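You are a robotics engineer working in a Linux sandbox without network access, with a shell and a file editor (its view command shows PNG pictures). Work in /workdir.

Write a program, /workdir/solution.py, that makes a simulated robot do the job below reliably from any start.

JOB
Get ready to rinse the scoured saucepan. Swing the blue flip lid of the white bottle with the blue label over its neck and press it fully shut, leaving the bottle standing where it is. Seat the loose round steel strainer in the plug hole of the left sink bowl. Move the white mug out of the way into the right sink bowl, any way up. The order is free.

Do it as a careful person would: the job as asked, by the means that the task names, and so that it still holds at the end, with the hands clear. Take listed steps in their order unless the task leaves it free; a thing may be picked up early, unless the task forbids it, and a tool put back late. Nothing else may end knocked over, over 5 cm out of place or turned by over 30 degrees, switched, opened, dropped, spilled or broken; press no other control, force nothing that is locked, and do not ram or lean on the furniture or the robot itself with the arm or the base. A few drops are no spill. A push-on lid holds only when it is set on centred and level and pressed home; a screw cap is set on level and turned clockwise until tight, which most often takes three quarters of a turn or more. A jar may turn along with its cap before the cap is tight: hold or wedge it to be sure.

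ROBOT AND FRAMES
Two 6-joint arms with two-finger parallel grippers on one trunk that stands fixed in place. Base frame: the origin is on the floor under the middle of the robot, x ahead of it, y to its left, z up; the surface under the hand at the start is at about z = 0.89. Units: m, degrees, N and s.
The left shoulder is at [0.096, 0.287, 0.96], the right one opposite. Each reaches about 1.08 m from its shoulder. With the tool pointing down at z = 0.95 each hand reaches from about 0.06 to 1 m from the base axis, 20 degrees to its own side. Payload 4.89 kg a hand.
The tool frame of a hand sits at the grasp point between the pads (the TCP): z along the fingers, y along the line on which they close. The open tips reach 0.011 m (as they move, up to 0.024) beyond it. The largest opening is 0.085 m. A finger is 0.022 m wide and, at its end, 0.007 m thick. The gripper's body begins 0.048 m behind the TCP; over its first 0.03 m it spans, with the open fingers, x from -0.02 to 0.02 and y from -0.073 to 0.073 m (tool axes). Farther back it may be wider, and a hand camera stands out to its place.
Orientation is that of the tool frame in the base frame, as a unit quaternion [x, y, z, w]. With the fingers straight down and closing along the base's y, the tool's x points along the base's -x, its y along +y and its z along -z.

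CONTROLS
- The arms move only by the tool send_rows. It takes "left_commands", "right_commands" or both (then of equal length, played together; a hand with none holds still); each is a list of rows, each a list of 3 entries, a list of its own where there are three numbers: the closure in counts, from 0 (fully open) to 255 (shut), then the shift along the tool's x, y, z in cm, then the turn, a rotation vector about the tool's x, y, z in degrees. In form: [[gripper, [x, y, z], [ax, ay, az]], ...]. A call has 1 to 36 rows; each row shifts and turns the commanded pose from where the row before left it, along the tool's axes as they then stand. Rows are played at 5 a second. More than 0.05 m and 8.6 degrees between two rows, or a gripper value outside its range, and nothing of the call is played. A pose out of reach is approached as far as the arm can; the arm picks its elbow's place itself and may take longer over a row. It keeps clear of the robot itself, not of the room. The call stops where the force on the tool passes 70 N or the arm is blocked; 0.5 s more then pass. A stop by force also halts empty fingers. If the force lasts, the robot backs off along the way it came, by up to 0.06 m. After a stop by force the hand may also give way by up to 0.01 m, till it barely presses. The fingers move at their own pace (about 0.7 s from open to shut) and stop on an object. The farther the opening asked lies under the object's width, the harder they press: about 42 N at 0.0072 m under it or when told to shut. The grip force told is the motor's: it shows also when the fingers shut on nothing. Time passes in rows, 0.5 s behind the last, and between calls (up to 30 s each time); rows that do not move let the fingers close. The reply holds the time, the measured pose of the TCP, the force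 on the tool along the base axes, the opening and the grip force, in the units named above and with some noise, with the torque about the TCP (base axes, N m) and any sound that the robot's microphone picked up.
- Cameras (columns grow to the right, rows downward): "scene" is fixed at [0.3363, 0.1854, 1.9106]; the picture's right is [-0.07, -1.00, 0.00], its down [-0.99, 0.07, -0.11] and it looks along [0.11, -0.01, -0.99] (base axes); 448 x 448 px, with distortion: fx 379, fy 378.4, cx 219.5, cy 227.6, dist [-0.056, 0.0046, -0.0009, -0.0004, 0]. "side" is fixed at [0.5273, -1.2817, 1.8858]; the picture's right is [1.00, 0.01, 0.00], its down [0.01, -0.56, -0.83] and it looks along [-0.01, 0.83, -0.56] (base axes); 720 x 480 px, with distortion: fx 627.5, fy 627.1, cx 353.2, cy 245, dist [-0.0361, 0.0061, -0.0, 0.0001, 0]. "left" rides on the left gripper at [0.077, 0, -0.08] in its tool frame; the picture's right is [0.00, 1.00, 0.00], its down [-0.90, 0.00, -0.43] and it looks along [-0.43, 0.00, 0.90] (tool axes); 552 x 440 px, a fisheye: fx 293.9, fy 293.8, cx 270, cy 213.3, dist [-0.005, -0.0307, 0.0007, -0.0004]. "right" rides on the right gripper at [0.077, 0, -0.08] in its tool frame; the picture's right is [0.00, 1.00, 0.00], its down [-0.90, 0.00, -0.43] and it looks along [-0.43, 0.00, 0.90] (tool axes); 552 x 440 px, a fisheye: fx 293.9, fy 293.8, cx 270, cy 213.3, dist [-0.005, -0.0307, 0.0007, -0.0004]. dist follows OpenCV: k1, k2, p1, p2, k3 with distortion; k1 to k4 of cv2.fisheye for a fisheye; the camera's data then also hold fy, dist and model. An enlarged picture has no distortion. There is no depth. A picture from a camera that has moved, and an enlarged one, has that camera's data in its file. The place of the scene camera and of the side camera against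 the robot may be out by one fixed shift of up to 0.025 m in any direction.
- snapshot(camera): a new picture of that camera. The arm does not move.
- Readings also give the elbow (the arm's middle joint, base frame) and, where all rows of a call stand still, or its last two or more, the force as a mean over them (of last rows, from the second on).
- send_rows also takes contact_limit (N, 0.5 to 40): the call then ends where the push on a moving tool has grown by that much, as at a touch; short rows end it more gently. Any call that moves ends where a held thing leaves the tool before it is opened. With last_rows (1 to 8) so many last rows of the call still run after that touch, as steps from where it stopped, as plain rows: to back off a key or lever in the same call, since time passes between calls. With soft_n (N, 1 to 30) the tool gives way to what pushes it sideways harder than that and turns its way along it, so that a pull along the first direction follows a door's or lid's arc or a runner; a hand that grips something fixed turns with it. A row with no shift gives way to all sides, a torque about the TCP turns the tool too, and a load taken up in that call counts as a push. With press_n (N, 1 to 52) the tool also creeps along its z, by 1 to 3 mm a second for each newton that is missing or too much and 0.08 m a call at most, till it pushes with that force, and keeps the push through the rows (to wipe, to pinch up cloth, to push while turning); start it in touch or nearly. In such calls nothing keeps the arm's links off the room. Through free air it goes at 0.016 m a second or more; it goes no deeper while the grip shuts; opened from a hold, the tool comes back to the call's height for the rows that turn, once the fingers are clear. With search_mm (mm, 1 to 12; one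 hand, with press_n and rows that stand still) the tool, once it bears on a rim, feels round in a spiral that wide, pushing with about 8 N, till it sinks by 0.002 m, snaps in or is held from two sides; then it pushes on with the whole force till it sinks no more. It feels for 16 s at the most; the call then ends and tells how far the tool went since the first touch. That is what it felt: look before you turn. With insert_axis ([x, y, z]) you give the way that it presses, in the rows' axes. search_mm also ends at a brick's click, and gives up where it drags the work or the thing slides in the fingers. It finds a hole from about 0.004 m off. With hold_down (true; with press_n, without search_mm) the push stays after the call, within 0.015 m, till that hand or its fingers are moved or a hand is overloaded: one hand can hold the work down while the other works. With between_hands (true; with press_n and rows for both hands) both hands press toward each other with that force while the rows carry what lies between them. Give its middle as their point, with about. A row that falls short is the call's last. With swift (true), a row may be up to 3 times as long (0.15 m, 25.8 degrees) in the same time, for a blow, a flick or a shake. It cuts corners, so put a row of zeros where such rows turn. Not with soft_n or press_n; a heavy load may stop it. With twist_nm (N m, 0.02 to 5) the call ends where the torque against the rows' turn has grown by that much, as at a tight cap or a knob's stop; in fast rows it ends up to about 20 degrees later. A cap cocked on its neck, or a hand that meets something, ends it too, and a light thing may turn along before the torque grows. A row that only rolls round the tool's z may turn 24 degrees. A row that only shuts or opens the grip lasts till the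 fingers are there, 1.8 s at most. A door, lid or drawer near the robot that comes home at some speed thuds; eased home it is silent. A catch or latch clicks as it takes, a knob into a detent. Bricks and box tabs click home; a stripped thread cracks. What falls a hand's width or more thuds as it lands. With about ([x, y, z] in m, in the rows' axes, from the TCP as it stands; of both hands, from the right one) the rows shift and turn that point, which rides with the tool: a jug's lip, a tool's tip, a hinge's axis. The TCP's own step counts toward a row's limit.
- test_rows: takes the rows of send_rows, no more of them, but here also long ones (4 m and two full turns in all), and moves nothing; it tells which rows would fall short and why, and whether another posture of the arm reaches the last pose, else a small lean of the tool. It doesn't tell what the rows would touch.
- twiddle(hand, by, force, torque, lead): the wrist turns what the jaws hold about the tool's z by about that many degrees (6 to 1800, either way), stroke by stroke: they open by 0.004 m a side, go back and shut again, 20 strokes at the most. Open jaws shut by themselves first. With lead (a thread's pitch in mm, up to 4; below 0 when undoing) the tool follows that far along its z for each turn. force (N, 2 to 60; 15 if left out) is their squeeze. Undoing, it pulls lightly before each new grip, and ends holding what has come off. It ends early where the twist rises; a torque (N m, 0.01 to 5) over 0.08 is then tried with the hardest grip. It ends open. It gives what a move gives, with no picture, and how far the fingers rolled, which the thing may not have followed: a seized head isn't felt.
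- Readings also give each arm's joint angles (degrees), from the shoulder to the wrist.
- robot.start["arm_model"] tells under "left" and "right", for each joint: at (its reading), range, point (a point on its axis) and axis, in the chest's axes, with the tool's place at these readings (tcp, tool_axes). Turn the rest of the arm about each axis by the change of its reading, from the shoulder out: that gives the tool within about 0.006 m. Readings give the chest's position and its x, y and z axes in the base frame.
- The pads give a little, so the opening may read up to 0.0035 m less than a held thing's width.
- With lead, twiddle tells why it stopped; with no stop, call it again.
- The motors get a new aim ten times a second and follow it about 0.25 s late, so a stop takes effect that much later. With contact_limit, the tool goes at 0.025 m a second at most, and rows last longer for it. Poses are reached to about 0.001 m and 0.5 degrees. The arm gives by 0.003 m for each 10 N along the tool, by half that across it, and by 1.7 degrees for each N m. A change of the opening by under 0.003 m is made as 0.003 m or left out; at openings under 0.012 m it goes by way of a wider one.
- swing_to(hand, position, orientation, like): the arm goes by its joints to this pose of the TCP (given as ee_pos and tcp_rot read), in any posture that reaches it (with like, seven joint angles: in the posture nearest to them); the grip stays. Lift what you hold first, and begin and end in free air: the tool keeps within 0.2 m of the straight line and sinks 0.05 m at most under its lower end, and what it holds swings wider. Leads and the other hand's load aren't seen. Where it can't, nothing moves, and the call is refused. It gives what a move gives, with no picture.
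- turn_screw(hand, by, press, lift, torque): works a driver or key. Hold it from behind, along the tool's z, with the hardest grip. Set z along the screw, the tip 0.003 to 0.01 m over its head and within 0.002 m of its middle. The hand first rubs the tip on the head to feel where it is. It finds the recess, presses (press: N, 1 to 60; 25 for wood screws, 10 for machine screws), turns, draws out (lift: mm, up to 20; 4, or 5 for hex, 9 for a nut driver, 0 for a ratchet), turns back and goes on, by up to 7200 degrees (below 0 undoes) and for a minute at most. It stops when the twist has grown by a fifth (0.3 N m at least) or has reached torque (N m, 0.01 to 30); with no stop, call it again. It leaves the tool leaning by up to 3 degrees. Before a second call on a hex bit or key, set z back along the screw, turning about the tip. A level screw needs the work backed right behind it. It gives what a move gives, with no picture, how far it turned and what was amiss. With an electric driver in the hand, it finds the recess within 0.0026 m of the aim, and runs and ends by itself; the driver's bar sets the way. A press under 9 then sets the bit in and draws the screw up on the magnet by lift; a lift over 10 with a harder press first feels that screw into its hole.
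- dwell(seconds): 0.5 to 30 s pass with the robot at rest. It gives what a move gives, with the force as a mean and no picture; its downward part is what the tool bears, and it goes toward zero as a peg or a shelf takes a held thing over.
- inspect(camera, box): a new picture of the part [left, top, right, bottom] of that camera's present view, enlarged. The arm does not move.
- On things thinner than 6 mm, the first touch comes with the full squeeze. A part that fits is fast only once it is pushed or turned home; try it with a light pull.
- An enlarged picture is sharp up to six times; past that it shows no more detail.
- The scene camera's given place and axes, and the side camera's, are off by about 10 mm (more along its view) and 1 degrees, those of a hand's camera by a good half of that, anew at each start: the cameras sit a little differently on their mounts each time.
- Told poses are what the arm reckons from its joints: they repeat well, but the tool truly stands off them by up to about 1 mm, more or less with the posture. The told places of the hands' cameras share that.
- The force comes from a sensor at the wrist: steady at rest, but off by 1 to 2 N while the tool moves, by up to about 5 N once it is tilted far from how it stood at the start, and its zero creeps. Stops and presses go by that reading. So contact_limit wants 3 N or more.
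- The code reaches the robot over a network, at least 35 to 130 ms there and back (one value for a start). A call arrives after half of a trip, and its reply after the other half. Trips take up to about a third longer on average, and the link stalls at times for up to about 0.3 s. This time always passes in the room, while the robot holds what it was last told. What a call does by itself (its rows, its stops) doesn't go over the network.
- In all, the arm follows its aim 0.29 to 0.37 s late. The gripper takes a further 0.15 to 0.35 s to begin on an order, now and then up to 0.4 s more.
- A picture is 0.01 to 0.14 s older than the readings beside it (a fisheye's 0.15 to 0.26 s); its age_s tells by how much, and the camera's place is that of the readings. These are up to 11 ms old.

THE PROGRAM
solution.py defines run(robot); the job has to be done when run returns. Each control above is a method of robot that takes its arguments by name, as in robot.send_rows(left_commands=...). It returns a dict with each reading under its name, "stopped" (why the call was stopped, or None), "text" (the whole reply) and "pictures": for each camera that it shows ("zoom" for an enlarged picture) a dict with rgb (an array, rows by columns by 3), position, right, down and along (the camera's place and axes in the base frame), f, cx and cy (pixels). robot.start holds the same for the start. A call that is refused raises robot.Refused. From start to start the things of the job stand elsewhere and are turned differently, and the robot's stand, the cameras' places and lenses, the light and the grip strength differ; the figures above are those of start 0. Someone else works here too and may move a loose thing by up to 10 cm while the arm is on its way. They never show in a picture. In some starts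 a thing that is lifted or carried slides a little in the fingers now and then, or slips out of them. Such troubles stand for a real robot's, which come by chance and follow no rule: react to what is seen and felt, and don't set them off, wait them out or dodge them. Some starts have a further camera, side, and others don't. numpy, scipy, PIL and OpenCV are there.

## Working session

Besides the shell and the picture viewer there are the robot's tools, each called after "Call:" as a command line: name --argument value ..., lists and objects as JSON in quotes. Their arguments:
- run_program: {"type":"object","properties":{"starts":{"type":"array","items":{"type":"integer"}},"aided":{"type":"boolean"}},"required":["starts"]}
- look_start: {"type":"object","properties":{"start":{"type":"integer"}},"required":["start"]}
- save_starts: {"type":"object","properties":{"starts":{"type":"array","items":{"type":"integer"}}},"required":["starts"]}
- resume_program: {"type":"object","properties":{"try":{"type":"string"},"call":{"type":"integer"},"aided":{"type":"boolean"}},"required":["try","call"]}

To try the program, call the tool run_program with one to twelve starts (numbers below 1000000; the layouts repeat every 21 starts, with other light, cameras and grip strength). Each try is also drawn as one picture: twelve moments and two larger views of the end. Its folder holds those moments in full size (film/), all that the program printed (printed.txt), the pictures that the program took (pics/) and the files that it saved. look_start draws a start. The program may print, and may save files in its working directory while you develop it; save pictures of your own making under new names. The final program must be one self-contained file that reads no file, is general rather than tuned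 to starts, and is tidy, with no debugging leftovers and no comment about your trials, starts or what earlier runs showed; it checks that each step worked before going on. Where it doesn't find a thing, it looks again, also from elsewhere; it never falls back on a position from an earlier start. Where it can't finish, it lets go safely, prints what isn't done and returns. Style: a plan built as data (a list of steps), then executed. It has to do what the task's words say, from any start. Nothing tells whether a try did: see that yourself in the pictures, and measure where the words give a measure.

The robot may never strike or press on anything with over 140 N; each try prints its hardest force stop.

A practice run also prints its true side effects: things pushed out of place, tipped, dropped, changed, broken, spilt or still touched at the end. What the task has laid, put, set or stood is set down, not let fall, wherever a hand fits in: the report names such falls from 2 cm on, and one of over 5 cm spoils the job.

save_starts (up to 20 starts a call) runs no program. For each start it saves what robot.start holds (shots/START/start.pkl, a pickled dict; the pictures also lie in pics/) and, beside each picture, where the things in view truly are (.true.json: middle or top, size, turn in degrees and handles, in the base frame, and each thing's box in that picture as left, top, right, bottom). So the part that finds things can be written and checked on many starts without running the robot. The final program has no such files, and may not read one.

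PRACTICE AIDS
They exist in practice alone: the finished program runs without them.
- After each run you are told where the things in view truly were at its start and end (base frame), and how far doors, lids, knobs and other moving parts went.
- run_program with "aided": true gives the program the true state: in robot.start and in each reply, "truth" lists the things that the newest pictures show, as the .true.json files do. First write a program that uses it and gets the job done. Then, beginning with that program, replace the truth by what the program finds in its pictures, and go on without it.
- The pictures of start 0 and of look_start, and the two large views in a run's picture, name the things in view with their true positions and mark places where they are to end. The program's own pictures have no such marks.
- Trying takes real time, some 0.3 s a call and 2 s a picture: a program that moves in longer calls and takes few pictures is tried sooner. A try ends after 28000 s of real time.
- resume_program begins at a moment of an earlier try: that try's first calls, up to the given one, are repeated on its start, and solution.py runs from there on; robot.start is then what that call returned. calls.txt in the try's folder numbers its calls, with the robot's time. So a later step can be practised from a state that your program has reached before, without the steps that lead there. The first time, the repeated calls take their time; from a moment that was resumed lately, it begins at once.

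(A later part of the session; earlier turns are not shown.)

```bash
cd /workdir && cat dev/src/30_space.py dev/src/40_arm.py
```

```text
# ---------------------------------------------------------------- free space

Rod = namedtuple("Rod", "start end radius")


def post(place, top, radius):
    return Rod(np.array([*place[:2], FLOOR_Z - 0.05]), np.array([*place[:2], top]), radius)


def disc(centre, axis, thickness, radius):
    return Rod(centre - axis * thickness / 2, centre + axis * thickness / 2, radius)


def rod_distance(rod, points):
    offsets = points - (rod.start + rod.end) / 2
    along = offsets @ unit(rod.end - rod.start)
    side = np.sqrt(np.maximum(np.einsum("...i,...i", offsets, offsets) - along ** 2, 0)) - rod.radius
    return corner_distance(side, np.abs(along) - np.linalg.norm(rod.end - rod.start) / 2)


def corner_distance(first, second):
    """The signed distance to a square corner, from the signed distances to its two faces."""
    return np.sqrt(np.maximum(first, 0) ** 2 + np.maximum(second, 0) ** 2) + np.minimum(np.maximum(first, second), 0)


def surface(rods):
    return np.concatenate([centre + rod.radius * spokes(unit(rod.end - rod.start), 24)
                           for rod in rods for centre in np.linspace(rod.start, rod.end, 3)])


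def pan_solid(pan):
    out = heading(pan[2])
    handle = Rod([*pan[:2], FLOOR_Z + 0.047] + 0.075 * out, [*pan[:2], FLOOR_Z + 0.014] + 0.232 * out, 0.0125)
    return [post(pan, PAN_TOP_Z, 0.080), post(pan, FLOOR_Z + 0.006, 0.0855), handle]


def bottle_solid(cap):
    across = 0.018 * heading(cap[3] + 90)
    return [post(cap[:3] + across, cap[2] - 0.03, 0.023), post(cap[:3] - across, cap[2] - 0.03, 0.023),
            post(cap, cap[2], 0.023), disc(lid_centre(cap), lid_axes(cap)[2], LID_THICKNESS, 0.023)]


def mug_solid(mug, handle=None):
    centre, axis = mug[:3], unit(mug[3:6])
    body = [disc(centre, axis, MUG_HEIGHT, MUG_RADIUS)]
    return body if handle is None else body + [disc(centre + 0.038 * handle, np.cross(axis, handle), 0.012, 0.033)]


def strainer_solid(strainer):
    axis = unit(strainer[3:6])
    return [disc(strainer[:3] - 0.001 * axis, axis, 0.002, STRAINER_RADIUS)]


def fingertip_reach(opening):
    return 0.024 - 0.013 * (opening / WIDEST) ** 2


def box_edges(*spans):
    """Points along the edges of a box."""
    points = lattice(*(np.linspace(low, high, int((high - low) / 0.008) + 2) for low, high in spans))
    on_face = np.isclose(points[..., None], spans).any(-1)
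    return points[on_face.sum(1) >= 2]


def hand_points(opening):
    """Points on the gripper, its camera and the wrist, in the tool frame."""
    half, tip = opening / 2, fingertip_reach(opening)
    link = np.linspace((half + 0.026, tip - 0.051), (0.058 + 0.1 * half, -0.065 - 0.54 * half), 5)
    finger = np.concatenate([
        box_edges((-0.011, 0.011), (half, half + 0.0075), (tip - 0.0375, tip)),
        box_edges((-0.008, 0.008), (half + 0.008, half + 0.015), (tip - 0.04, tip - 0.007)),
        box_edges((-0.0195, 0.0195), (half, half + 0.015), (tip - 0.06, tip - 0.04)),
        *(box_edges((-0.014, 0.014), (y - 0.001, y + 0.0065), (z - 0.003, z + 0.004)) for y, z in link)])
    wrist = [0.039 * spokes(UP, 20) + z * UP for z in np.arange(-0.28, -0.09, 0.02)]
    return np.concatenate([finger, finger * [1, -1, 1], *wrist, box_edges((-0.02, 0.02), (-0.035, 0.035), (-0.1, -0.048)),
                           box_edges((-0.057, -0.033), (-0.03, 0.03), (-0.12, -0.084)),
                           box_edges((0.064, 0.1), (-0.014, 0.014), (-0.114, -0.083))])


def arm_bearing(wrists):
    """The azimuth of the plane in which the left arm works when its wrist is at these places."""
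    reach = wrists[..., :2] - [0.06, 0.42]
    return azimuth(reach) + np.degrees(np.arcsin(np.minimum(0.1333 / np.linalg.norm(reach, axis=-1), 1)))


def outer_wrist(poses):
    """The middle of the left arm's first wrist housing at its outer end, which comes nearest to the side wall."""
    fingers = tool_axes(poses)[..., 2]
    wrist = poses[..., :3] - 0.242 * fingers
    outward = heading(arm_bearing(wrist) + 90)
    return wrist - 0.1 * unit(np.cross(fingers, outward)) + 0.147 * outward


class Sink:
    """Where the sink unit is, and the solids of the things that were found in and around it."""

    def __init__(self, right_hole, turn):
        self.solids = {}
        self.anchor(right_hole, right_hole + HOLE_SPACING * heading(turn + 90))

    def anchor(self, right_hole, left_hole):
        self.right_hole, self.left_hole = right_hole, left_hole
        self.turn = azimuth(left_hole - right_hole) - 90
        self.solids["tap"] = [Rod(self.place(start), self.place(end), radius) for start, end, radius in TAP]

    def place(self, local):
        return local @ turning(self.turn).T + self.left_hole * [1, 1, 0]

    def local(self, points):
        return (points - self.left_hole * [1, 1, 0]) @ turning(self.turn)

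    def inside(self, bowl, points):
        """How far the points are within a bowl's rim, seen from above."""
        offsets = np.abs(self.local(points)[..., :2] - bowl.middle) - (BOWL_HALF - BOWL_CORNER)
        return BOWL_CORNER - corner_distance(offsets[..., 0], offsets[..., 1])

    def distance(self, points, without=None):
        z = points[..., 2]
        wall = np.maximum(self.inside(LEFT_BOWL, points), self.inside(RIGHT_BOWL, points)) - 0.1 * np.maximum(RIM_Z - z, 0)
        hollow = BOWL_FILLET - corner_distance(BOWL_FILLET - wall, BOWL_FILLET - (z - FLOOR_Z))
        nearest = corner_distance(hollow, z - RIM_Z)
        for name, rods in self.solids.items():
            for rod in rods[name == without:]:
                nearest = np.minimum(nearest, rod_distance(rod, points))
        return nearest

    def clearance(self, poses, body, without=None):
        """For each tool pose, the least gap round the body's points and the wrist; one thing's main solid may be left out."""
        flat = poses.reshape(-1, 6)
        gaps = np.concatenate([self.distance(part[:, None, :3] + body @ tool_axes(part).swapaxes(1, 2), without).min(1)
                               for part in np.array_split(flat, len(flat) // 50 + 1)])
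        return np.minimum(gaps, SIDE_WALL_Y - 0.045 - self.local(outer_wrist(flat))[:, 1]).reshape(poses.shape[:-1])

    def way_out(self, pose, body, top, without=None):
        """The clearest way up from a low pose, with a sidestep if something overhangs it; gives it and its clearance."""
        options = np.vstack([np.zeros(3), lattice([0.009, 0.018, 0.03, 0.045], np.arange(0, 360, 22.5), [0, 265])])
        aside = options[:, :1] * heading(options[:, 1])
        sidesteps = np.column_stack([aside, np.zeros(len(aside)), -options[:, 2:] * aside[:, :2]])
        rises = np.r_[0.015, 0.018, 0.023, np.linspace(0.029, max(top - pose[2], 0.04), 10)]
        shares = np.r_[0, 0.4, 0.8, np.ones(10)]
        ways = pose + rises[:, None] * RISE + shares[:, None] * sidesteps[:, None]
        gaps = np.minimum(self.clearance(ways, body, without), 0.012)
        best = np.argmax(gaps.min(1) + gaps.mean(1) - 0.1 * options[:, 0])
        return list(ways[best, [0, 1, 2, 3, -1]]), gaps[best].min()


# ---------------------------------------------------------------- the arm and its camera

class Arm:
    def __init__(self, robot, side):
        self.robot, self.side, self.reply = robot, side, robot.start
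        self.opening = min(self.reading("grip_width"), WIDEST)

    def reading(self, name):
        return self.reply[f"{self.side}_{name}"]

    @property
    def pose(self):
        return tool_pose(np.array(self.reading("ee_pos")), Rotation.from_quat(self.reading("tcp_rot")).as_matrix())

    def row(self, shift=(0, 0, 0), turn=(0, 0, 0)):
        return [round(255 * (1 - self.opening / WIDEST)), [float(v) * 100 for v in shift], [float(v) for v in turn]]

    def rows(self, waypoints, step, turn):
        poses = sampled([self.pose, *waypoints], step, turn)
        axes = tool_axes(poses)
        shifts = np.einsum("nji,nj->ni", axes[:-1], np.diff(poses[:, :3], axis=0))
        turns = Rotation.from_matrix(axes[:-1].swapaxes(1, 2) @ axes[1:]).as_rotvec(degrees=True)
        return [self.row(*pair) for pair in zip(shifts, turns)]

    def send(self, rows, **options):
        """Play the rows; gives why they were stopped, if they were."""
        for first in range(0, len(rows), 36):
            self.reply = self.robot.send_rows(**{f"{self.side}_commands": rows[first:first + 36]}, **options)
            if self.reply["stopped"]:
                break
        return self.reply["stopped"]

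    def reaches(self, *waypoints):
        reply = self.robot.test_rows(**{f"{self.side}_commands": self.rows(waypoints, 0.15, 45)})
        return "fall short" not in reply["text"]

    def go(self, *waypoints, step=0.03):
        stopped = self.send(self.rows(waypoints, step, 7))
        if stopped or np.linalg.norm(self.pose[:3] - waypoints[-1][:3]) > 0.008:
            raise Setback(stopped or "the arm fell short of its aim")

    def feel(self, *waypoints, step=0.002, force=3.5):
        """Move slowly along the waypoints; true if something is in the way, felt twice at the same place."""
        remaining, touched = list(waypoints), None
        for _ in range(6):
            corners = [self.pose, *remaining]
            stopped = self.send(self.rows(remaining, step, 2), contact_limit=force)
            if not stopped:
                return False
            if "as much as was asked" not in stopped:
                raise Setback(stopped)
            if touched is not None and np.linalg.norm(self.pose[:3] - touched) < 0.002:
                break
            touched = self.pose[:3]
            legs = [np.linalg.norm(np.linspace(a, b)[:, :3] - touched, axis=1).min() for a, b in zip(corners, remaining)]
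            remaining = remaining[int(np.argmin(legs)):]
        return True

    def press(self, force):
        """Push along the fingers; true if something clicked."""
        stopped = self.send([self.row()] * 5, press_n=force)
        if stopped:
            raise Setback(stopped)
        return "click" in str(self.reply.get("heard"))

    def back_off(self, distance):
        self.send([self.row((0, 0, -distance / 4))] * 4)

    def jaws(self, opening):
        if abs(opening - self.opening) > 0.001:
            self.opening = opening
            self.send([self.row()] * 3)
        return self.reading("grip_width")


class Camera:
    def __init__(self, arm):
        self.arm, self.correction, self.whole = arm, np.zeros(8), None

    def station(self, place, yaw):
        """The upright tool pose that has the camera over a place, whose z is the tool's height."""
        yaw = np.clip((yaw + 180) % 360 - 180, *YAW_RANGE)
        return np.r_[place + 0.077 * heading(yaw), yaw, 0, 0]

    def view(self, target=None, radius=None, channel=brightness):
        """A picture from where the hand is: the whole view, or enlarged to a ball round a target."""
        robot, side = self.arm.robot, self.arm.side
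        self.arm.reply = robot.dwell(seconds=0.5)
        tool = self.arm.pose
        if target is None:
            self.whole = View(robot.snapshot(camera=side)["pictures"][side], tool, self.correction, channel)
            return self.whole
        whole = self.whole
        whole.correct(self.correction)
        alike = whole.tool[:3] + tool_axes(whole.tool) @ tool_axes(tool).T @ (target - tool[:3])
        size = np.array(whole.shade.shape[::-1])
        half = min(whole.picture["f"] * np.arctan(radius / np.linalg.norm(alike - whole.position)), size.min() / 2 - 1)
        middle = np.clip(whole.pixels(alike), half, size - half - 1)
        box = [int(v) for v in (*(middle - half), *(middle + half))]
        return View(robot.inspect(camera=side, box=box)["pictures"]["zoom"], tool, self.correction, channel)

    def calibrate(self, sightings, hole):
        """Find the correction under which all sightings of a hole, in the camera's axes, agree; gives the hole's place."""
        def misfit(values):
            errors = [values[:8] / np.repeat([0.008, 0.012, 0.004], [3, 3, 2])]
            for view, seen in sightings:
                view.correct(values[:8])
                error = (np.r_[values[8:], FLOOR_Z] - view.position) @ view.axes - seen
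                distance = np.linalg.norm(seen)
                error -= (1 - 2 * HOLE_RADIUS / distance) * (error @ seen) * seen / distance ** 2
                errors.append(error / (0.00015 + 0.0004 * distance))
            return np.concatenate(errors)

        result = least_squares(misfit, np.r_[self.correction, hole[:2]], x_scale=0.001)
        if np.abs(result.fun[8:]).max() > 8:
            raise Setback("the views of the plug hole disagree")
        self.correction = result.x[:8]
        return np.r_[result.x[8:], FLOOR_Z]
```

```bash
cd /workdir && cat dev/src/50_job.py dev/src/60_plan.py; cat dev/wrap.py
```

```text
# ---------------------------------------------------------------- the job

Load = namedtuple("Load", "points release way_back")


class Job:
    def __init__(self, robot):
        self.arm, self.spare_arm = Arm(robot, "left"), Arm(robot, "right")
        self.camera = Camera(self.arm)
        self.sink = None
        self.load = None
        self.way_up = []
        self.setbacks = 0

    # -------- getting about

    def body(self):
        hand = hand_points(max(self.arm.opening, self.arm.reading("grip_width")))
        return hand if self.load is None else np.vstack([hand, self.load.points])

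    def routes(self, goal):
        """Ways from the present pose to a goal that touch nothing, the best first."""
        start, body, found = self.arm.pose, self.body(), []
        for height in (max(start[2], goal[2]), max(start[2], goal[2], TRAVEL_Z)):
            ends = [at_height(start, height), at_height(goal, height)]
            front = [np.r_[self.sink.place(np.minimum(self.sink.local(end[:3]), [-0.13, 0, height])), end[3:]] for end in ends]
            for route in ([*ends, goal], [ends[0], *front, ends[1], goal]):
                gaps = self.sink.clearance(sampled([start, *route], 0.01, 5), body)
                if gaps.min() > min(0.003, gaps[0] - 0.002):
                    found.append((round(min(gaps.min(), 0.015), 3), route))
        return [route for _, route in sorted(found, key=lambda entry: -entry[0])]

    def try_travel(self, goal):
        for route in self.routes(goal):
            if self.arm.reaches(*route):
                self.arm.go(*route, step=0.03 if self.load is None else 0.015)
                return True
        return False

    def travel(self, goal):
        if not self.try_travel(goal):
            raise Setback("there is no clear way for the hand")

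    def reachable(self, poses, merits, count=1):
        """The best of the poses that the arm can come down to."""
        found = []
        for pose in poses[np.argsort(-merits)[:min(30, np.isfinite(merits).sum())]]:
            if self.arm.reaches(at_height(pose, TRAVEL_Z), pose):
                found.append(pose)
                if len(found) == count:
                    break
        if not found:
            raise Setback("the hand does not fit in there")
        return found

    def merits(self, poses, body, enough, without=None):
        """Clearance, as far as it matters; minus infinity where the hand does not fit or the wrist can't turn so."""
        gaps = self.sink.clearance(poses, body, without)
        usable = (gaps > 0) & (poses[:, 3] >= YAW_RANGE[0]) & (poses[:, 3] <= YAW_RANGE[1])
        return np.where(usable, np.minimum(gaps, enough), -np.inf)

    def take(self, name, solid, widths, release, way_up):
        """Shut the jaws on a thing and lift it."""
        width, pose = self.arm.jaws(0), self.arm.pose
        if not widths[0] < width < widths[1]:
            self.arm.jaws(release)
            raise Setback(f"the jaws missed the {name}")
        self.sink.solids.pop(name, None)
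        self.load = Load((surface(solid) - pose[:3]) @ tool_axes(pose), release, [*way_up[::-1], pose - 0.005 * RISE])
        self.way_up = way_up
        self.climb()
        self.check_hold()

    def holding(self):
        return self.load is not None and self.arm.reading("grip_width") > 0.45 * self.load.release

    def check_hold(self):
        if not self.holding():
            raise Setback("the thing left the fingers")

    def let_go(self):
        self.arm.jaws(self.load.release)
        self.load = None

    def climb(self):
        """Leave a low place by the way that was planned for it."""
        way, self.way_up = [pose for pose in self.way_up if pose[2] > self.arm.pose[2]], []
        if way:
            try:
                self.arm.go(*way, step=0.01)
            except Setback:
                self.way_up = way
                raise

    def recover(self):
        """After a setback: put back what is still held and bring the hand out into the open."""
        self.setbacks += 1
        self.arm.send([self.arm.row()] * 4)
        if self.holding():
            self.climb()
            way_back = self.load.way_back
            self.travel(way_back[0])
            self.way_up = way_back[::-1]
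            self.arm.feel(*way_back[1:], step=0.003)
            self.let_go()
        self.load = None
        self.climb()

    # -------- looking

    def elsewhere(self):
        """A shift of the camera's stations that is different after each setback."""
        return 0.025 * heading(137.5 * self.setbacks) * min(self.setbacks, 1)

    def views(self, stations, target=None, radius=None, channel=brightness):
        """Pictures from those of the stations (place, yaw) that the hand can get to."""
        views = []
        for place, yaw in stations:
            if any(self.try_travel(self.camera.station(place + way * self.elsewhere(), yaw)) for way in (1, -1)):
                if self.arm.pose[2] > TRAVEL_Z - 0.015:
                    self.arm.jaws(WIDEST)
                views.append(self.camera.view(target, radius, channel))
        if len(views) < min(2, len(stations)):
            raise Setback("the camera could not be brought to look")
        return views

    def look_over(self, area, channel=brightness):
        stations = [(self.sink.place((x, y, TRAVEL_Z)), self.sink.turn + yaw) for x, y, yaw in area.stations]
        if area is COUNTER or channel is blueness:
            return self.views(stations, channel=channel)
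        return self.views(stations, self.sink.place((*area.middle, area.ground + 0.05)), 0.19)

    def spots(self, area, z, step=0.005):
        return self.sink.place(lattice(*(around(middle, half, step) for middle, half in zip(area.middle, area.half)), z))

    def confirm(self, name, shape, pose, radius, least, channel=brightness):
        """A last look from close by; gives the small level shift from where the thing was thought to be."""
        view = self.camera.view(pose[:3], radius, channel)
        guesses = lattice(around(pose[0], 0.012, 0.002), around(pose[1], 0.012, 0.002), *pose[2:])
        seen, mark = fit(shape, [view], guesses, 0.001 * (np.arange(len(pose)) < 2), 0.002)
        if mark < least or np.linalg.norm(seen - pose) > 0.004:
            raise Setback(f"the {name} is not where it was")
        return (seen - pose)[:3]

    # -------- finding the sink

    def make_room(self):
        pose = self.spare_arm.pose
        self.spare_arm.go(np.r_[min(pose[0], 0.4), pose[1], SPARE_ARM_REST[2:]], SPARE_ARM_REST)

    def sight_hole(self, view, guess):
        guesses = lattice(around(guess[0], 0.04, 0.003), around(guess[1], 0.04, 0.003), FLOOR_Z)
        hole, mark = fit(hole_outline, [view], guesses, [0.002, 0.002, 0.005], 0.004, 0.0006)
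        if mark < 0.5:
            raise Setback("the right plug hole is not to be seen")
        return view, (hole - view.position) @ view.axes

    def survey(self):
        """Find the sink by its plug holes, and calibrate the camera on the right one from high up and from close by."""
        self.camera.correction = np.zeros(8)
        self.arm.go(at_height(self.arm.pose, OVERVIEW[2]), OVERVIEW + np.r_[2 * self.elsewhere(), 0, 0, 0])
        self.arm.jaws(WIDEST)
        guesses = lattice(around(0.57, 0.2, 0.007), around(-0.1, 0.2, 0.007), around(0, 12, 1))
        pair, mark = fit(hole_pair_outline, [self.camera.view()], guesses, [0.004, 0.004, 0.5], 0.012, 0.01)
        if mark < 0.25:
            raise Setback("the sink is not to be seen")
        hole = np.r_[pair[:2], FLOOR_Z]
        self.sink, sightings = Sink(hole, pair[2]), []
        high = [((-0.08, 0.2, 0.37), -90), ((-0.18, 0, 0.34), -50), ((-0.02, -0.02, 0.37), 110)]
        low = [((0.015, -0.06, 0.09), 110), ((-0.1, -0.02, 0.09), 25), ((-0.05, 0.07, 0.09), -60)]
        for stations in (high, low):
            views = self.views([(hole + offset, yaw) for offset, yaw in stations], hole, 0.1 if stations is high else 0.065)
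            sightings += [self.sight_hole(view, hole) for view in views]
            hole = self.camera.calibrate(sightings, hole)
            self.sink.anchor(hole, hole + HOLE_SPACING * heading(self.sink.turn + 90))
            if stations is high:
                self.spot_cap()

    def study_left_bowl(self):
        """Measure the left plug hole, the saucepan and the glass; gives the pictures."""
        views = self.look_over(LEFT_BOWL)
        guesses = lattice(*(around(v, 0.035, 0.003) for v in self.sink.left_hole[:2]), FLOOR_Z)
        hole, hole_mark = fit(hole_outline, views, guesses, [0.002, 0.002, 0], 0.004)
        spots = self.spots(LEFT_BOWL, FLOOR_Z)
        pan, pan_mark = fit(pan_outline, views, spots, [0.003, 0.003, 0])
        pan, handle_mark = fit(pan_handle_outline, views, lattice(*pan[:2], np.arange(0, 360, 1.5)), [0, 0, 1])
        glass, glass_mark = fit(glass_outline, views, spots, [0.003, 0.003, 0])
        if hole_mark > 0.3 and abs(np.linalg.norm(hole - self.sink.right_hole) - HOLE_SPACING) < 0.005:
            self.sink.anchor(self.sink.right_hole, hole)
            self.sink.measured = True
        self.sink.solids["pan"] = pan_solid(pan)
        self.sink.solids["glass"] = [post(glass, GLASS_TOP_Z, 0.027), post(glass, GLASS_TOP_Z - 0.045, 0.0295)]
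        if min(pan_mark, handle_mark, glass_mark) < 0.25:
            raise Setback("the saucepan and the glass are not to be made out")
        return views

    # -------- the flip lid

    def spot_cap(self):
        """Roughly, where the blue cap is and how its lid stands."""
        views = self.look_over(RIGHT_BOWL, blueness)
        spots = self.spots(RIGHT_BOWL, CAP_TOP_Z, 0.004)
        core = spots[:, None] + 0.015 * spokes(UP, 8) - CAP_HEIGHT / 2 * UP
        blue = sum(np.nan_to_num(view.shades(core)).mean(1) for view in views)
        guesses = np.vstack([lattice(*spot, np.arange(0, 360, 15), np.arange(0, 151, 15)) for spot in spots[np.argsort(-blue)[:25]]])
        cap, mark = fit(flip_cap_outline, views, guesses, [0.002, 0.002, 0.002, 6, 6], fine=0.002)
        if mark < 0.35:
            raise Setback("the bottle's cap is not to be seen")
        self.sink.solids["bottle"] = bottle_solid(cap)
        self.cap = cap

    def find_cap(self):
        """Measure the cap from both ends of its hinge and from the front; search for it if it is no longer there."""
        for searched in (False, True):
            if searched:
                self.spot_cap()
            cap = self.cap
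            yaws = sorted((cap[3] + turn + 180) % 360 - 180 for turn in (-90, 0, 90))
            yaws = yaws[::-1] if self.arm.pose[3] > yaws[1] else yaws
            stations = [(np.r_[cap[:2], TRAVEL_Z] - 0.13 * heading(yaw), yaw) for yaw in yaws]
            views = self.views(stations, (cap[:3] + lid_centre(cap)) / 2, 0.065, blueness)
            guesses = lattice(around(cap[0], 0.004, 0.002), around(cap[1], 0.004, 0.002), CAP_TOP_Z,
                              around(cap[3], 8, 8), np.arange(0, 151, 5))
            cap, mark = fit(flip_cap_outline, views, guesses, [0.001, 0.001, 0.001, 3, 3], 0.003)
            if mark > 0.5:
                self.sink.solids["bottle"] = bottle_solid(cap)
                self.cap = cap
                return cap
        raise Setback("the bottle's cap is not to be made out")

    def lid_is_shut(self):
        return self.find_cap()[4] < 3

    def shut_lid(self):
        """With the fingers together, lead the lid round its hinge from behind, then press on it till it clicks."""
        cap = self.find_cap()
        hinge, back = lid_axes(cap)[0], heading(cap[3])
        angles = np.arange(155 - max(cap[4], 0), 156, 4)
        arc = LID_REACH * heading(angles)[:, :2] + np.column_stack([np.full(len(angles), 0.007), 0.012 * np.maximum(angles / 90 - 2, -1)])
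        behind, over = arc[0] + [0.013, 0], [-0.024, 0.018]
        track = np.array([[behind[0], 0.07], behind, *arc, over] if cap[4] > 15 else [[over[0], 0.07], over])
        tips = hinge + track[:, :1] * back + track[:, 1:] * UP
        strokes = np.array([tool_pose(tips, np.tile(turning(cap[3] + side) @ FINGERS_DOWN, (len(tips), 1, 1)), fingertip_reach(0) * UP)
                            for side in (90, -90)])
        bottle = self.sink.solids.pop("bottle")
        merits = np.array([self.merits(stroke, hand_points(0), 0.01).min() for stroke in strokes])
        self.sink.solids["bottle"] = bottle
        if not np.isfinite(merits).any():
            raise Setback("the hand does not fit behind the lid")
        stroke = strokes[np.argmax(merits)]
        self.arm.jaws(0)
        self.travel(stroke[0])
        self.confirm("bottle", flip_cap_outline, cap, 0.07, 0.3, blueness)
        self.way_up = [at_height(stroke[0], TRAVEL_Z)]
        if self.arm.feel(stroke[1], step=0.005):
            raise Setback("something is in the way behind the lid")
        self.way_up = []
        self.arm.go(*stroke[1:], step=0.004)
        try:
            if not self.arm.feel(stroke[-1] - 0.016 * RISE, step=0.001):
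                raise Setback("the lid is not under the fingers")
            clicked = any(self.arm.press(force) for force in (10, 20, 30, 40, 50))
        finally:
            self.arm.back_off(0.06)
        self.sink.solids["bottle"] = bottle_solid(np.r_[cap[:4], 0])
        if not clicked and cap[4] >= 3:
            raise Setback("the lid did not click")

    # -------- loose things

    def search(self, name, shape, areas, resting, least):
        """Look over the areas in turn for a round thing that rests as it should, then for one that lies anyhow."""
        self.sink.solids.pop(name, None)
        seen = []
        for area in areas:
            views = self.study_left_bowl() if area is LEFT_BOWL else self.look_over(area)
            spots = self.spots(area, area.ground + resting)
            pose, mark = fit(shape, views, np.hstack([spots, np.tile(UP, (len(spots), 1))]), [0.003, 0.003, 0.002, 0, 0, 0])
            if mark > least:
                return pose, views
            seen.append((area, views))
        raise Setback(f"the {name} is not to be seen")

    def find_mug(self, areas):
        mug, views = self.search("mug", mug_outline, areas, MUG_HEIGHT / 2, 0.5)
        axis = unit(mug[3:6])
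        guesses = np.array([np.r_[mug[:3], way * axis, out] for way in (1, -1) for out in spokes(axis, 120)])
        marks = score(mug_handle_outline, guesses, views, 0.002)
        handle = guesses[marks.argmax(), 6:] if marks.max() > 0.2 else None
        self.sink.solids["mug"] = mug_solid(mug, handle)
        return mug

    def in_right_bowl(self, mug):
        return self.sink.inside(RIGHT_BOWL, mug[:3]) > MUG_RADIUS and mug[2] < FLOOR_Z + 0.06

    def mug_is_moved(self):
        return self.in_right_bowl(self.find_mug([RIGHT_BOWL]))

    def mug_grasp(self, mug, opening):
        """The clearest grasp across the mug's body, from above."""
        axis = unit(mug[3:6])
        across = np.repeat(spokes(axis, 72), 7, axis=0)
        pitch = Rotation.from_rotvec(across * np.tile(around(0, 24, 8), 72)[:, None], degrees=True)
        fingers = pitch.apply(unit(across * across[:, 2:] - UP))
        grasps = tool_pose(mug[:3] + 0.0185 * axis[2] * axis, np.stack([np.cross(across, fingers), across, fingers], -1))
        grasps = grasps[tilt(-fingers) < 40]
        merits = np.min([self.merits(grasps + rise * RISE, hand_points(opening), 0.012, "mug") for rise in (0, 0.03, 0.06)], 0)
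        return self.reachable(grasps, merits - 2e-4 * np.hypot(*grasps[:, 4:].T) - 2e-5 * np.abs(grasps[:, 3]))[0]

    def mug_berth(self, mug, grasp, body):
        """The tool pose that sets the held mug down on the right bowl's floor, clear of the bottle and the plug hole."""
        lowest = surface(self.sink.solids["mug"][:1])[:, 2].min()
        spots = self.spots(RIGHT_BOWL, FLOOR_Z + mug[2] - lowest, 0.015)
        spots = spots[(self.sink.inside(RIGHT_BOWL, spots) > 0.075) & (np.hypot(*(spots - self.sink.right_hole).T[:2]) > 0.095)]
        in_tool = (mug[:3] - grasp[:3]) @ tool_axes(grasp)
        berths = np.vstack([tool_pose(spot, turning(around(0, 150, 30)) @ tool_axes(grasp), in_tool) for spot in spots])
        merits = np.min([self.merits(berths + rise * RISE, body, 0.025, "mug") for rise in (0.025, 0.09, 0.155)], 0)
        merits = np.minimum(merits, self.merits(berths, hand_points(WIDEST), 0.015) + 0.01)
        effort = 0.02 * np.linalg.norm(berths[:, :3] - grasp[:3], axis=1) + 4e-5 * np.abs(berths[:, 3] - grasp[3])
        return self.reachable(berths, merits - effort)[0]

    def move_mug(self):
        mug = self.find_mug([LEFT_BOWL, RIGHT_BOWL, COUNTER])
        if self.in_right_bowl(mug):
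            return
        opening, solid = 2 * MUG_RADIUS + 0.011, self.sink.solids["mug"]
        grasp = self.mug_grasp(mug, opening)
        body = np.vstack([hand_points(opening), (surface(solid) - grasp[:3]) @ tool_axes(grasp)])
        berth = self.mug_berth(mug, grasp, body)
        carry_z = berth[2] + RIM_Z - FLOOR_Z + 0.03
        way, _ = self.sink.way_out(grasp, body, carry_z, "mug")
        hover = at_height(way[-1], grasp[2] + 0.07)

        self.arm.jaws(opening)
        self.travel(max(way[-1], hover, key=lambda pose: pose[2]))
        self.way_up = [*way, self.arm.pose]
        self.arm.go(hover, step=0.02)
        shift = np.r_[self.confirm("mug", mug_outline, mug, 0.08, 0.3), 0, 0, 0]
        if self.arm.feel(*(pose + shift for pose in [*way[-2::-1], grasp]), step=0.004):
            raise Setback("something is in the way of the mug")
        self.take("mug", solid, (2 * MUG_RADIUS - 0.005, 2 * MUG_RADIUS + 0.005), opening, [pose + shift for pose in way])

        self.travel(at_height(berth, carry_z))
        self.way_up = [self.arm.pose]
        self.arm.go(berth + 0.045 * RISE, step=0.012)
        self.check_hold()
        if not self.arm.feel(berth - 0.02 * RISE):
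            raise Setback("the mug did not meet the bowl's floor")
        self.let_go()
        self.climb()

    # -------- the strainer

    def find_strainer(self, areas):
        strainer, _ = self.search("strainer", strainer_outline, areas, STRAINER_HEIGHT, 0.4)
        self.sink.solids["strainer"] = strainer_solid(strainer)
        return strainer

    def seat(self):
        return np.r_[self.sink.left_hole + (STRAINER_HEIGHT - HOLE_DEPTH) * UP, UP]

    def strainer_is_seated(self):
        seat = self.seat()
        stations = [(self.sink.place((x, y, TRAVEL_Z)), self.sink.turn + yaw) for x, y, yaw in LEFT_BOWL.stations[1:]]
        views = self.views(stations, seat[:3], 0.06)
        guesses = lattice(around(seat[0], 0.01, 0.002), around(seat[1], 0.01, 0.002), around(seat[2], 0.01, 0.005), *UP)
        strainer, mark = fit(strainer_outline, views, guesses, [0.001, 0.001, 0.002, 0.04, 0.04, 0], 0.002)
        return mark > 0.35 and np.linalg.norm(strainer[:3] - seat[:3]) < 0.005 and tilt(strainer[3:6]) < 8

    def plan_seating(self, knob, opening):
        """The tool pose that holds the strainer in its seat with the most room round the hand, and the way out of it."""
        seat, hand = self.seat(), hand_points(opening)
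        leans = lattice(around(0, 18, 4.5), around(0, 18, 4.5))
        options = np.array([np.r_[0, 0, 0, yaw, lean] for yaw in np.arange(*YAW_RANGE, 10) for lean in leans if np.hypot(*lean) < 20])
        for spread in (None, [0, 0, 0, 4, 2, 2]):
            if spread:
                options = np.repeat(options, 40, axis=0) + np.random.default_rng(0).normal(size=(400, 6)) * spread
            poses = tool_pose(seat[:3], tool_axes(options), knob)
            merits = np.min([self.merits(poses + rise * RISE, hand[hand[:, 2] < -0.01], 0.012, "strainer") for rise in (0, 0.015)], 0)
            merits -= 1e-4 * np.hypot(*poses[:, 4:].T)
            options = poses[np.argsort(-merits)[:10]]
        plans = []
        for pose in self.reachable(poses, merits, 4):
            rim = (surface(strainer_solid(seat)) - pose[:3]) @ tool_axes(pose)
            plans.append((pose, *self.sink.way_out(pose, np.vstack([hand, rim]), COUNTER_Z + 0.06, "strainer")))
        pose, way, gap = max(plans, key=lambda plan: plan[2])
        if gap < 0:
            raise Setback("the left plug hole is covered")
        return pose, way

    def seat_strainer(self):
        """Take the strainer by its knob with the hand leaning as it must at the plug hole, and lower it in."""
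        knob, opening, release = np.array([0, 0, 0.0175]), 0.025, 0.0185
        self.study_left_bowl()
        seated, way_in = self.plan_seating(knob, release)
        strainer = self.find_strainer([COUNTER, LEFT_BOWL, RIGHT_BOWL])
        solid, turns = strainer_solid(strainer), around(0, 180, 15)
        grasps = tool_pose(strainer[:3], tipping(strainer[3:6]) @ turning(turns) @ tool_axes(seated), knob)
        merits = np.min([self.merits(grasps + rise * RISE, hand_points(opening), 0.008, "strainer") for rise in (0, 0.03)], 0)
        grasp = self.reachable(grasps, merits - 1e-5 * np.abs(grasps[:, 3] - seated[3]))[0]
        body = np.vstack([hand_points(opening), (surface(solid) - grasp[:3]) @ tool_axes(grasp)])
        way, _ = self.sink.way_out(grasp, body, way_in[-1][2], "strainer")

        self.arm.jaws(opening)
        self.travel(way[-1])
        self.way_up = way
        self.arm.go(way[-2], step=0.02)
        shift = np.r_[self.confirm("strainer", strainer_outline, strainer, 0.055, 0.25), 0, 0, 0]
        self.arm.feel(*(pose + shift for pose in [*way[-3::-1], grasp - 0.005 * RISE]), force=3)
        if abs(self.arm.pose[2] - grasp[2]) > 0.0045:
            raise Setback("the fingers did not get down beside the strainer's knob")
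        self.take("strainer", solid, (0.009, 0.016), release, [pose + shift for pose in way])

        self.travel(way_in[-1])
        self.way_up = way_in
        self.check_hold()
        if self.arm.feel(*way_in[-2::-1], step=0.005):
            raise Setback("something is in the way of the plug hole")
        self.arm.feel(seated - 0.008 * RISE)
        if self.arm.pose[2] > seated[2] + 0.012:
            raise Setback("the strainer did not go down into the plug hole")
        self.let_go()
        self.climb()

    def withdraw(self):
        self.travel(OVERVIEW)


# ---------------------------------------------------------------- the plan

Step = namedtuple("Step", "name act check essential", defaults=(None, False))

PLAN = [
    Step("move the right arm aside", Job.make_room, essential=True),
    Step("find the sink", Job.survey, essential=True),
    Step("shut the bottle's flip lid", Job.shut_lid, Job.lid_is_shut),
    Step("move the mug into the right bowl", Job.move_mug, Job.mug_is_moved),
    Step("seat the strainer in the left plug hole", Job.seat_strainer, Job.strainer_is_seated),
    Step("take the hand clear", Job.withdraw),
]


def attempt(robot, job, step):
    """Carry a step out till its check holds; true if it does."""
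    for _ in range(ATTEMPTS):
        try:
            step.act(job)
            if step.check is None or step.check(job):
                return True
            raise Setback("its check does not hold")
        except (Setback, robot.Refused) as trouble:
            print(f"{step.name}: {trouble}")
        for _ in range(3):
            try:
                job.recover()
                break
            except (Setback, robot.Refused) as trouble:
                print(f"backing out: {trouble}")
    return False


def run(robot):
    job, undone = Job(robot), []
    for index, step in enumerate(PLAN):
        if not attempt(robot, job, step):
            undone += PLAN[index:] if step.essential else [step]
            if step.essential:
                break
    print("Not done: " + "; ".join(step.name for step in undone) if undone else "All done.")


# ---- development wrapper
import pickle as _pk, time as _t, sys as _sys
np.set_printoptions(precision=4,suppress=True,linewidth=200)
_LOG=[]; _OUT=open('trace.txt','w'); _print=print; _T0=_t.time(); _NOW=[0]
def _tr(*a): _print(_NOW[0],*a,file=_OUT,flush=True)
def print(*a): _print(*a); _tr('PRINT',*a)
_fit=fit
def fit(shape,views,*a,**k):
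    t=_t.time(); p,m=_fit(shape,views,*a,**k); _tr('fit',_sys._getframe(1).f_code.co_name,shape.__name__,[v.n for v in views],p,round(m,2),'%.1fs'%(_t.time()-t)); return p,m
_vi=View.__init__
def _vinit(s,picture,tool,correction,channel=brightness):
    _vi(s,picture,tool,correction,channel); s.n=len(_LOG); _LOG.append(dict(tag=channel.__name__[:2],cam='',pic=picture,tool=tool,corr=correction.copy(),truth=dict(_Spy.truth)))
View.__init__=_vinit
def _spy(cls,name,show=lambda s,r:r):
    f=getattr(cls,name)
    def g(s,*a,**k):
        t=_t.time(); r=f(s,*a,**k); _tr(name,show(s,r),'%.1fs'%(_t.time()-t)); return r
    setattr(cls,name,g)
_spy(Camera,'calibrate',lambda s,r:(r,s.correction[:3]*1000,np.degrees(s.correction[3:])))
_spy(Sink,'way_out',lambda s,r:(r[0][0],r[0][-1]-r[0][0],round(float(r[1]),4)))
_spy(Job,'reachable',lambda s,r:r[0])
class _Spy:
    truth={}; seen={}
    def __init__(s,r): s.r=r; s.start=r.start; s.Refused=r.Refused
    def __getattr__(s,n):
        def f(**k):
            r=getattr(s.r,n)(**k); out=[]; _NOW[0]=r.get('time',_NOW[0])
            for t in r.get('truth',[]):
                _Spy.truth[t['name']]=t
                if t['name'] in('cream cleaner','mug','sink strainer','saucepan','drinking glass','cream cleaner flip lid'):
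                    cur=np.r_[t['centre'],t.get('yaw',t.get('now'))/1000,t.get('tilt',0)/1000]
                    if np.abs(cur-s.seen.get(t['name'],cur)).max()>0.0015: out.append(f"{t['name'][-8:]} {t['centre']} y{cur[3]*1000:.0f} t{cur[4]*1000:.0f}")
                    if out or t['name'] not in s.seen: s.seen[t['name']]=cur
            ex={a:b for a,b in r.items() if not a.startswith(('left_','right_','chest','every')) and a not in('text','pictures','truth','time','stopped')}
            if n=='send_rows' and (out or r['stopped'] or ex or len(k)>1): _tr('   ',np.array(r['left_ee_pos']),'w',r['left_grip_width'],r['left_contact_force'],{a:b for a,b in k.items() if 'comm' not in a} or '',(r['stopped'] or '')[-45:],ex or '',*out)
            elif out: _tr('   ',n,*out)
            return r
        return f
_run=run
def run(robot):
    try: _run(_Spy(robot))
    finally: _pk.dump(_LOG,open('log.pkl','wb')); _tr('real',_t.time()-_T0,'cpu',_t.process_time())
```

View /workdir/start0/pics/000_side.png

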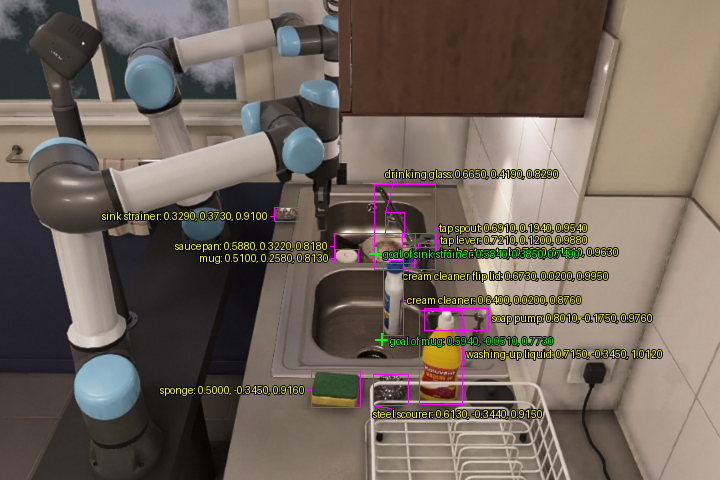

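```bash
cd /workdir && cat dev/v5.py dev/show.py; python3 dev/show.py runs/012_start17 dev/a.png 4 0.7 0 1 2 3 4 6 8 9 10 11 14 15 || python3 dev/show.py 012_start17 dev/a.png 4 0.7 0 1 2 3 4 6 8 9 10 11 14 15
```

```text
import sys,time; sys.path.insert(0,'dev')
from show import *
from sol import *
np.set_printoptions(precision=4,suppress=True,linewidth=170)
def tool(e): return tool_pose(np.array(e['state']['left_ee_pos']),Rotation.from_quat(e['state']['left_tcp_rot']).as_matrix())
M=pickle.load(open('dev/M.pkl','rb'))
for s in M:
    L=pickle.load(open(f'runs/012_start{s}/log.pkl','rb')); t=time.time()
    v=View(L[0]['pic'],tool(L[0]),np.zeros(8))
    G=lattice(around(0.57, 0.2, 0.007), around(-0.1, 0.2, 0.007), around(0, 12, 1))
    p,m=fit(hole_pair_outline,[v],G,[.004,.004,.5],.012,.01); print(s,p,m,time.time()-t,fit(hole_pair_outline,[v],G[np.hypot(*(G-p).T[:2])>.04],[.004,.004,.5],.012,.01))
    G=lattice(around(0.57, 0.2, 0.005), around(-0.1, 0.2, 0.005), FLOOR_Z)
    p,m=fit(hole_outline,[v],G,[.003,.003,.005]); print('  single',p,m,fit(hole_outline,[v],G[np.hypot(*(G-p).T[:2])>.04],[.003,.003,.005]))
    K=[View(L[i]['pic'],tool(L[i]),np.r_[M[s][:6],0,0],blueness) for i in(2,4,6)]; cap=np.r_[M[s][6:8]+[.056,.131],0,0]
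    print('  ',fit(flip_cap_outline,K,lattice(around(cap[0], 0.004, 0.002), around(cap[1], 0.004, 0.002), CAP_TOP_Z,around(cap[3], 8, 8), np.arange(0, 151, 5)),[0.001, 0.001, 0.001, 3, 3], 0.003))
import sys,pickle,cv2,numpy as np
def grid(ims,out,cols=3,scale=1,labels=None):
    ims=[cv2.resize(np.ascontiguousarray(i),None,fx=scale,fy=scale,interpolation=cv2.INTER_CUBIC if scale>1 else cv2.INTER_AREA) for i in ims]
    ims=[i if i.ndim==3 else np.dstack([i]*3) for i in ims]
    h=max(i.shape[0] for i in ims); w=max(i.shape[1] for i in ims)
    M=np.zeros(((len(ims)+cols-1)//cols*h,cols*w,3),np.uint8)
    for k,i in enumerate(ims):
        M[k//cols*h:k//cols*h+i.shape[0],k%cols*w:k%cols*w+i.shape[1]]=i
        cv2.putText(M,str(labels[k] if labels else k),(k%cols*w+3,k//cols*h+14),0,0.5,(255,255,0),1)
    cv2.imwrite(out,M[...,::-1])
if __name__=='__main__':
    L=pickle.load(open(sys.argv[1]+'/log.pkl','rb'))
    I=[i for i,e in enumerate(L) if e['tag'] in sys.argv[5:] or str(i) in sys.argv[5:] or len(sys.argv)==5]
    grid([L[i]['pic']['rgb'] for i in I],sys.argv[2],int(sys.argv[3]),float(sys.argv[4]),[f"{i} {L[i]['cam']} {L[i]['tag']}" for i in I])
```

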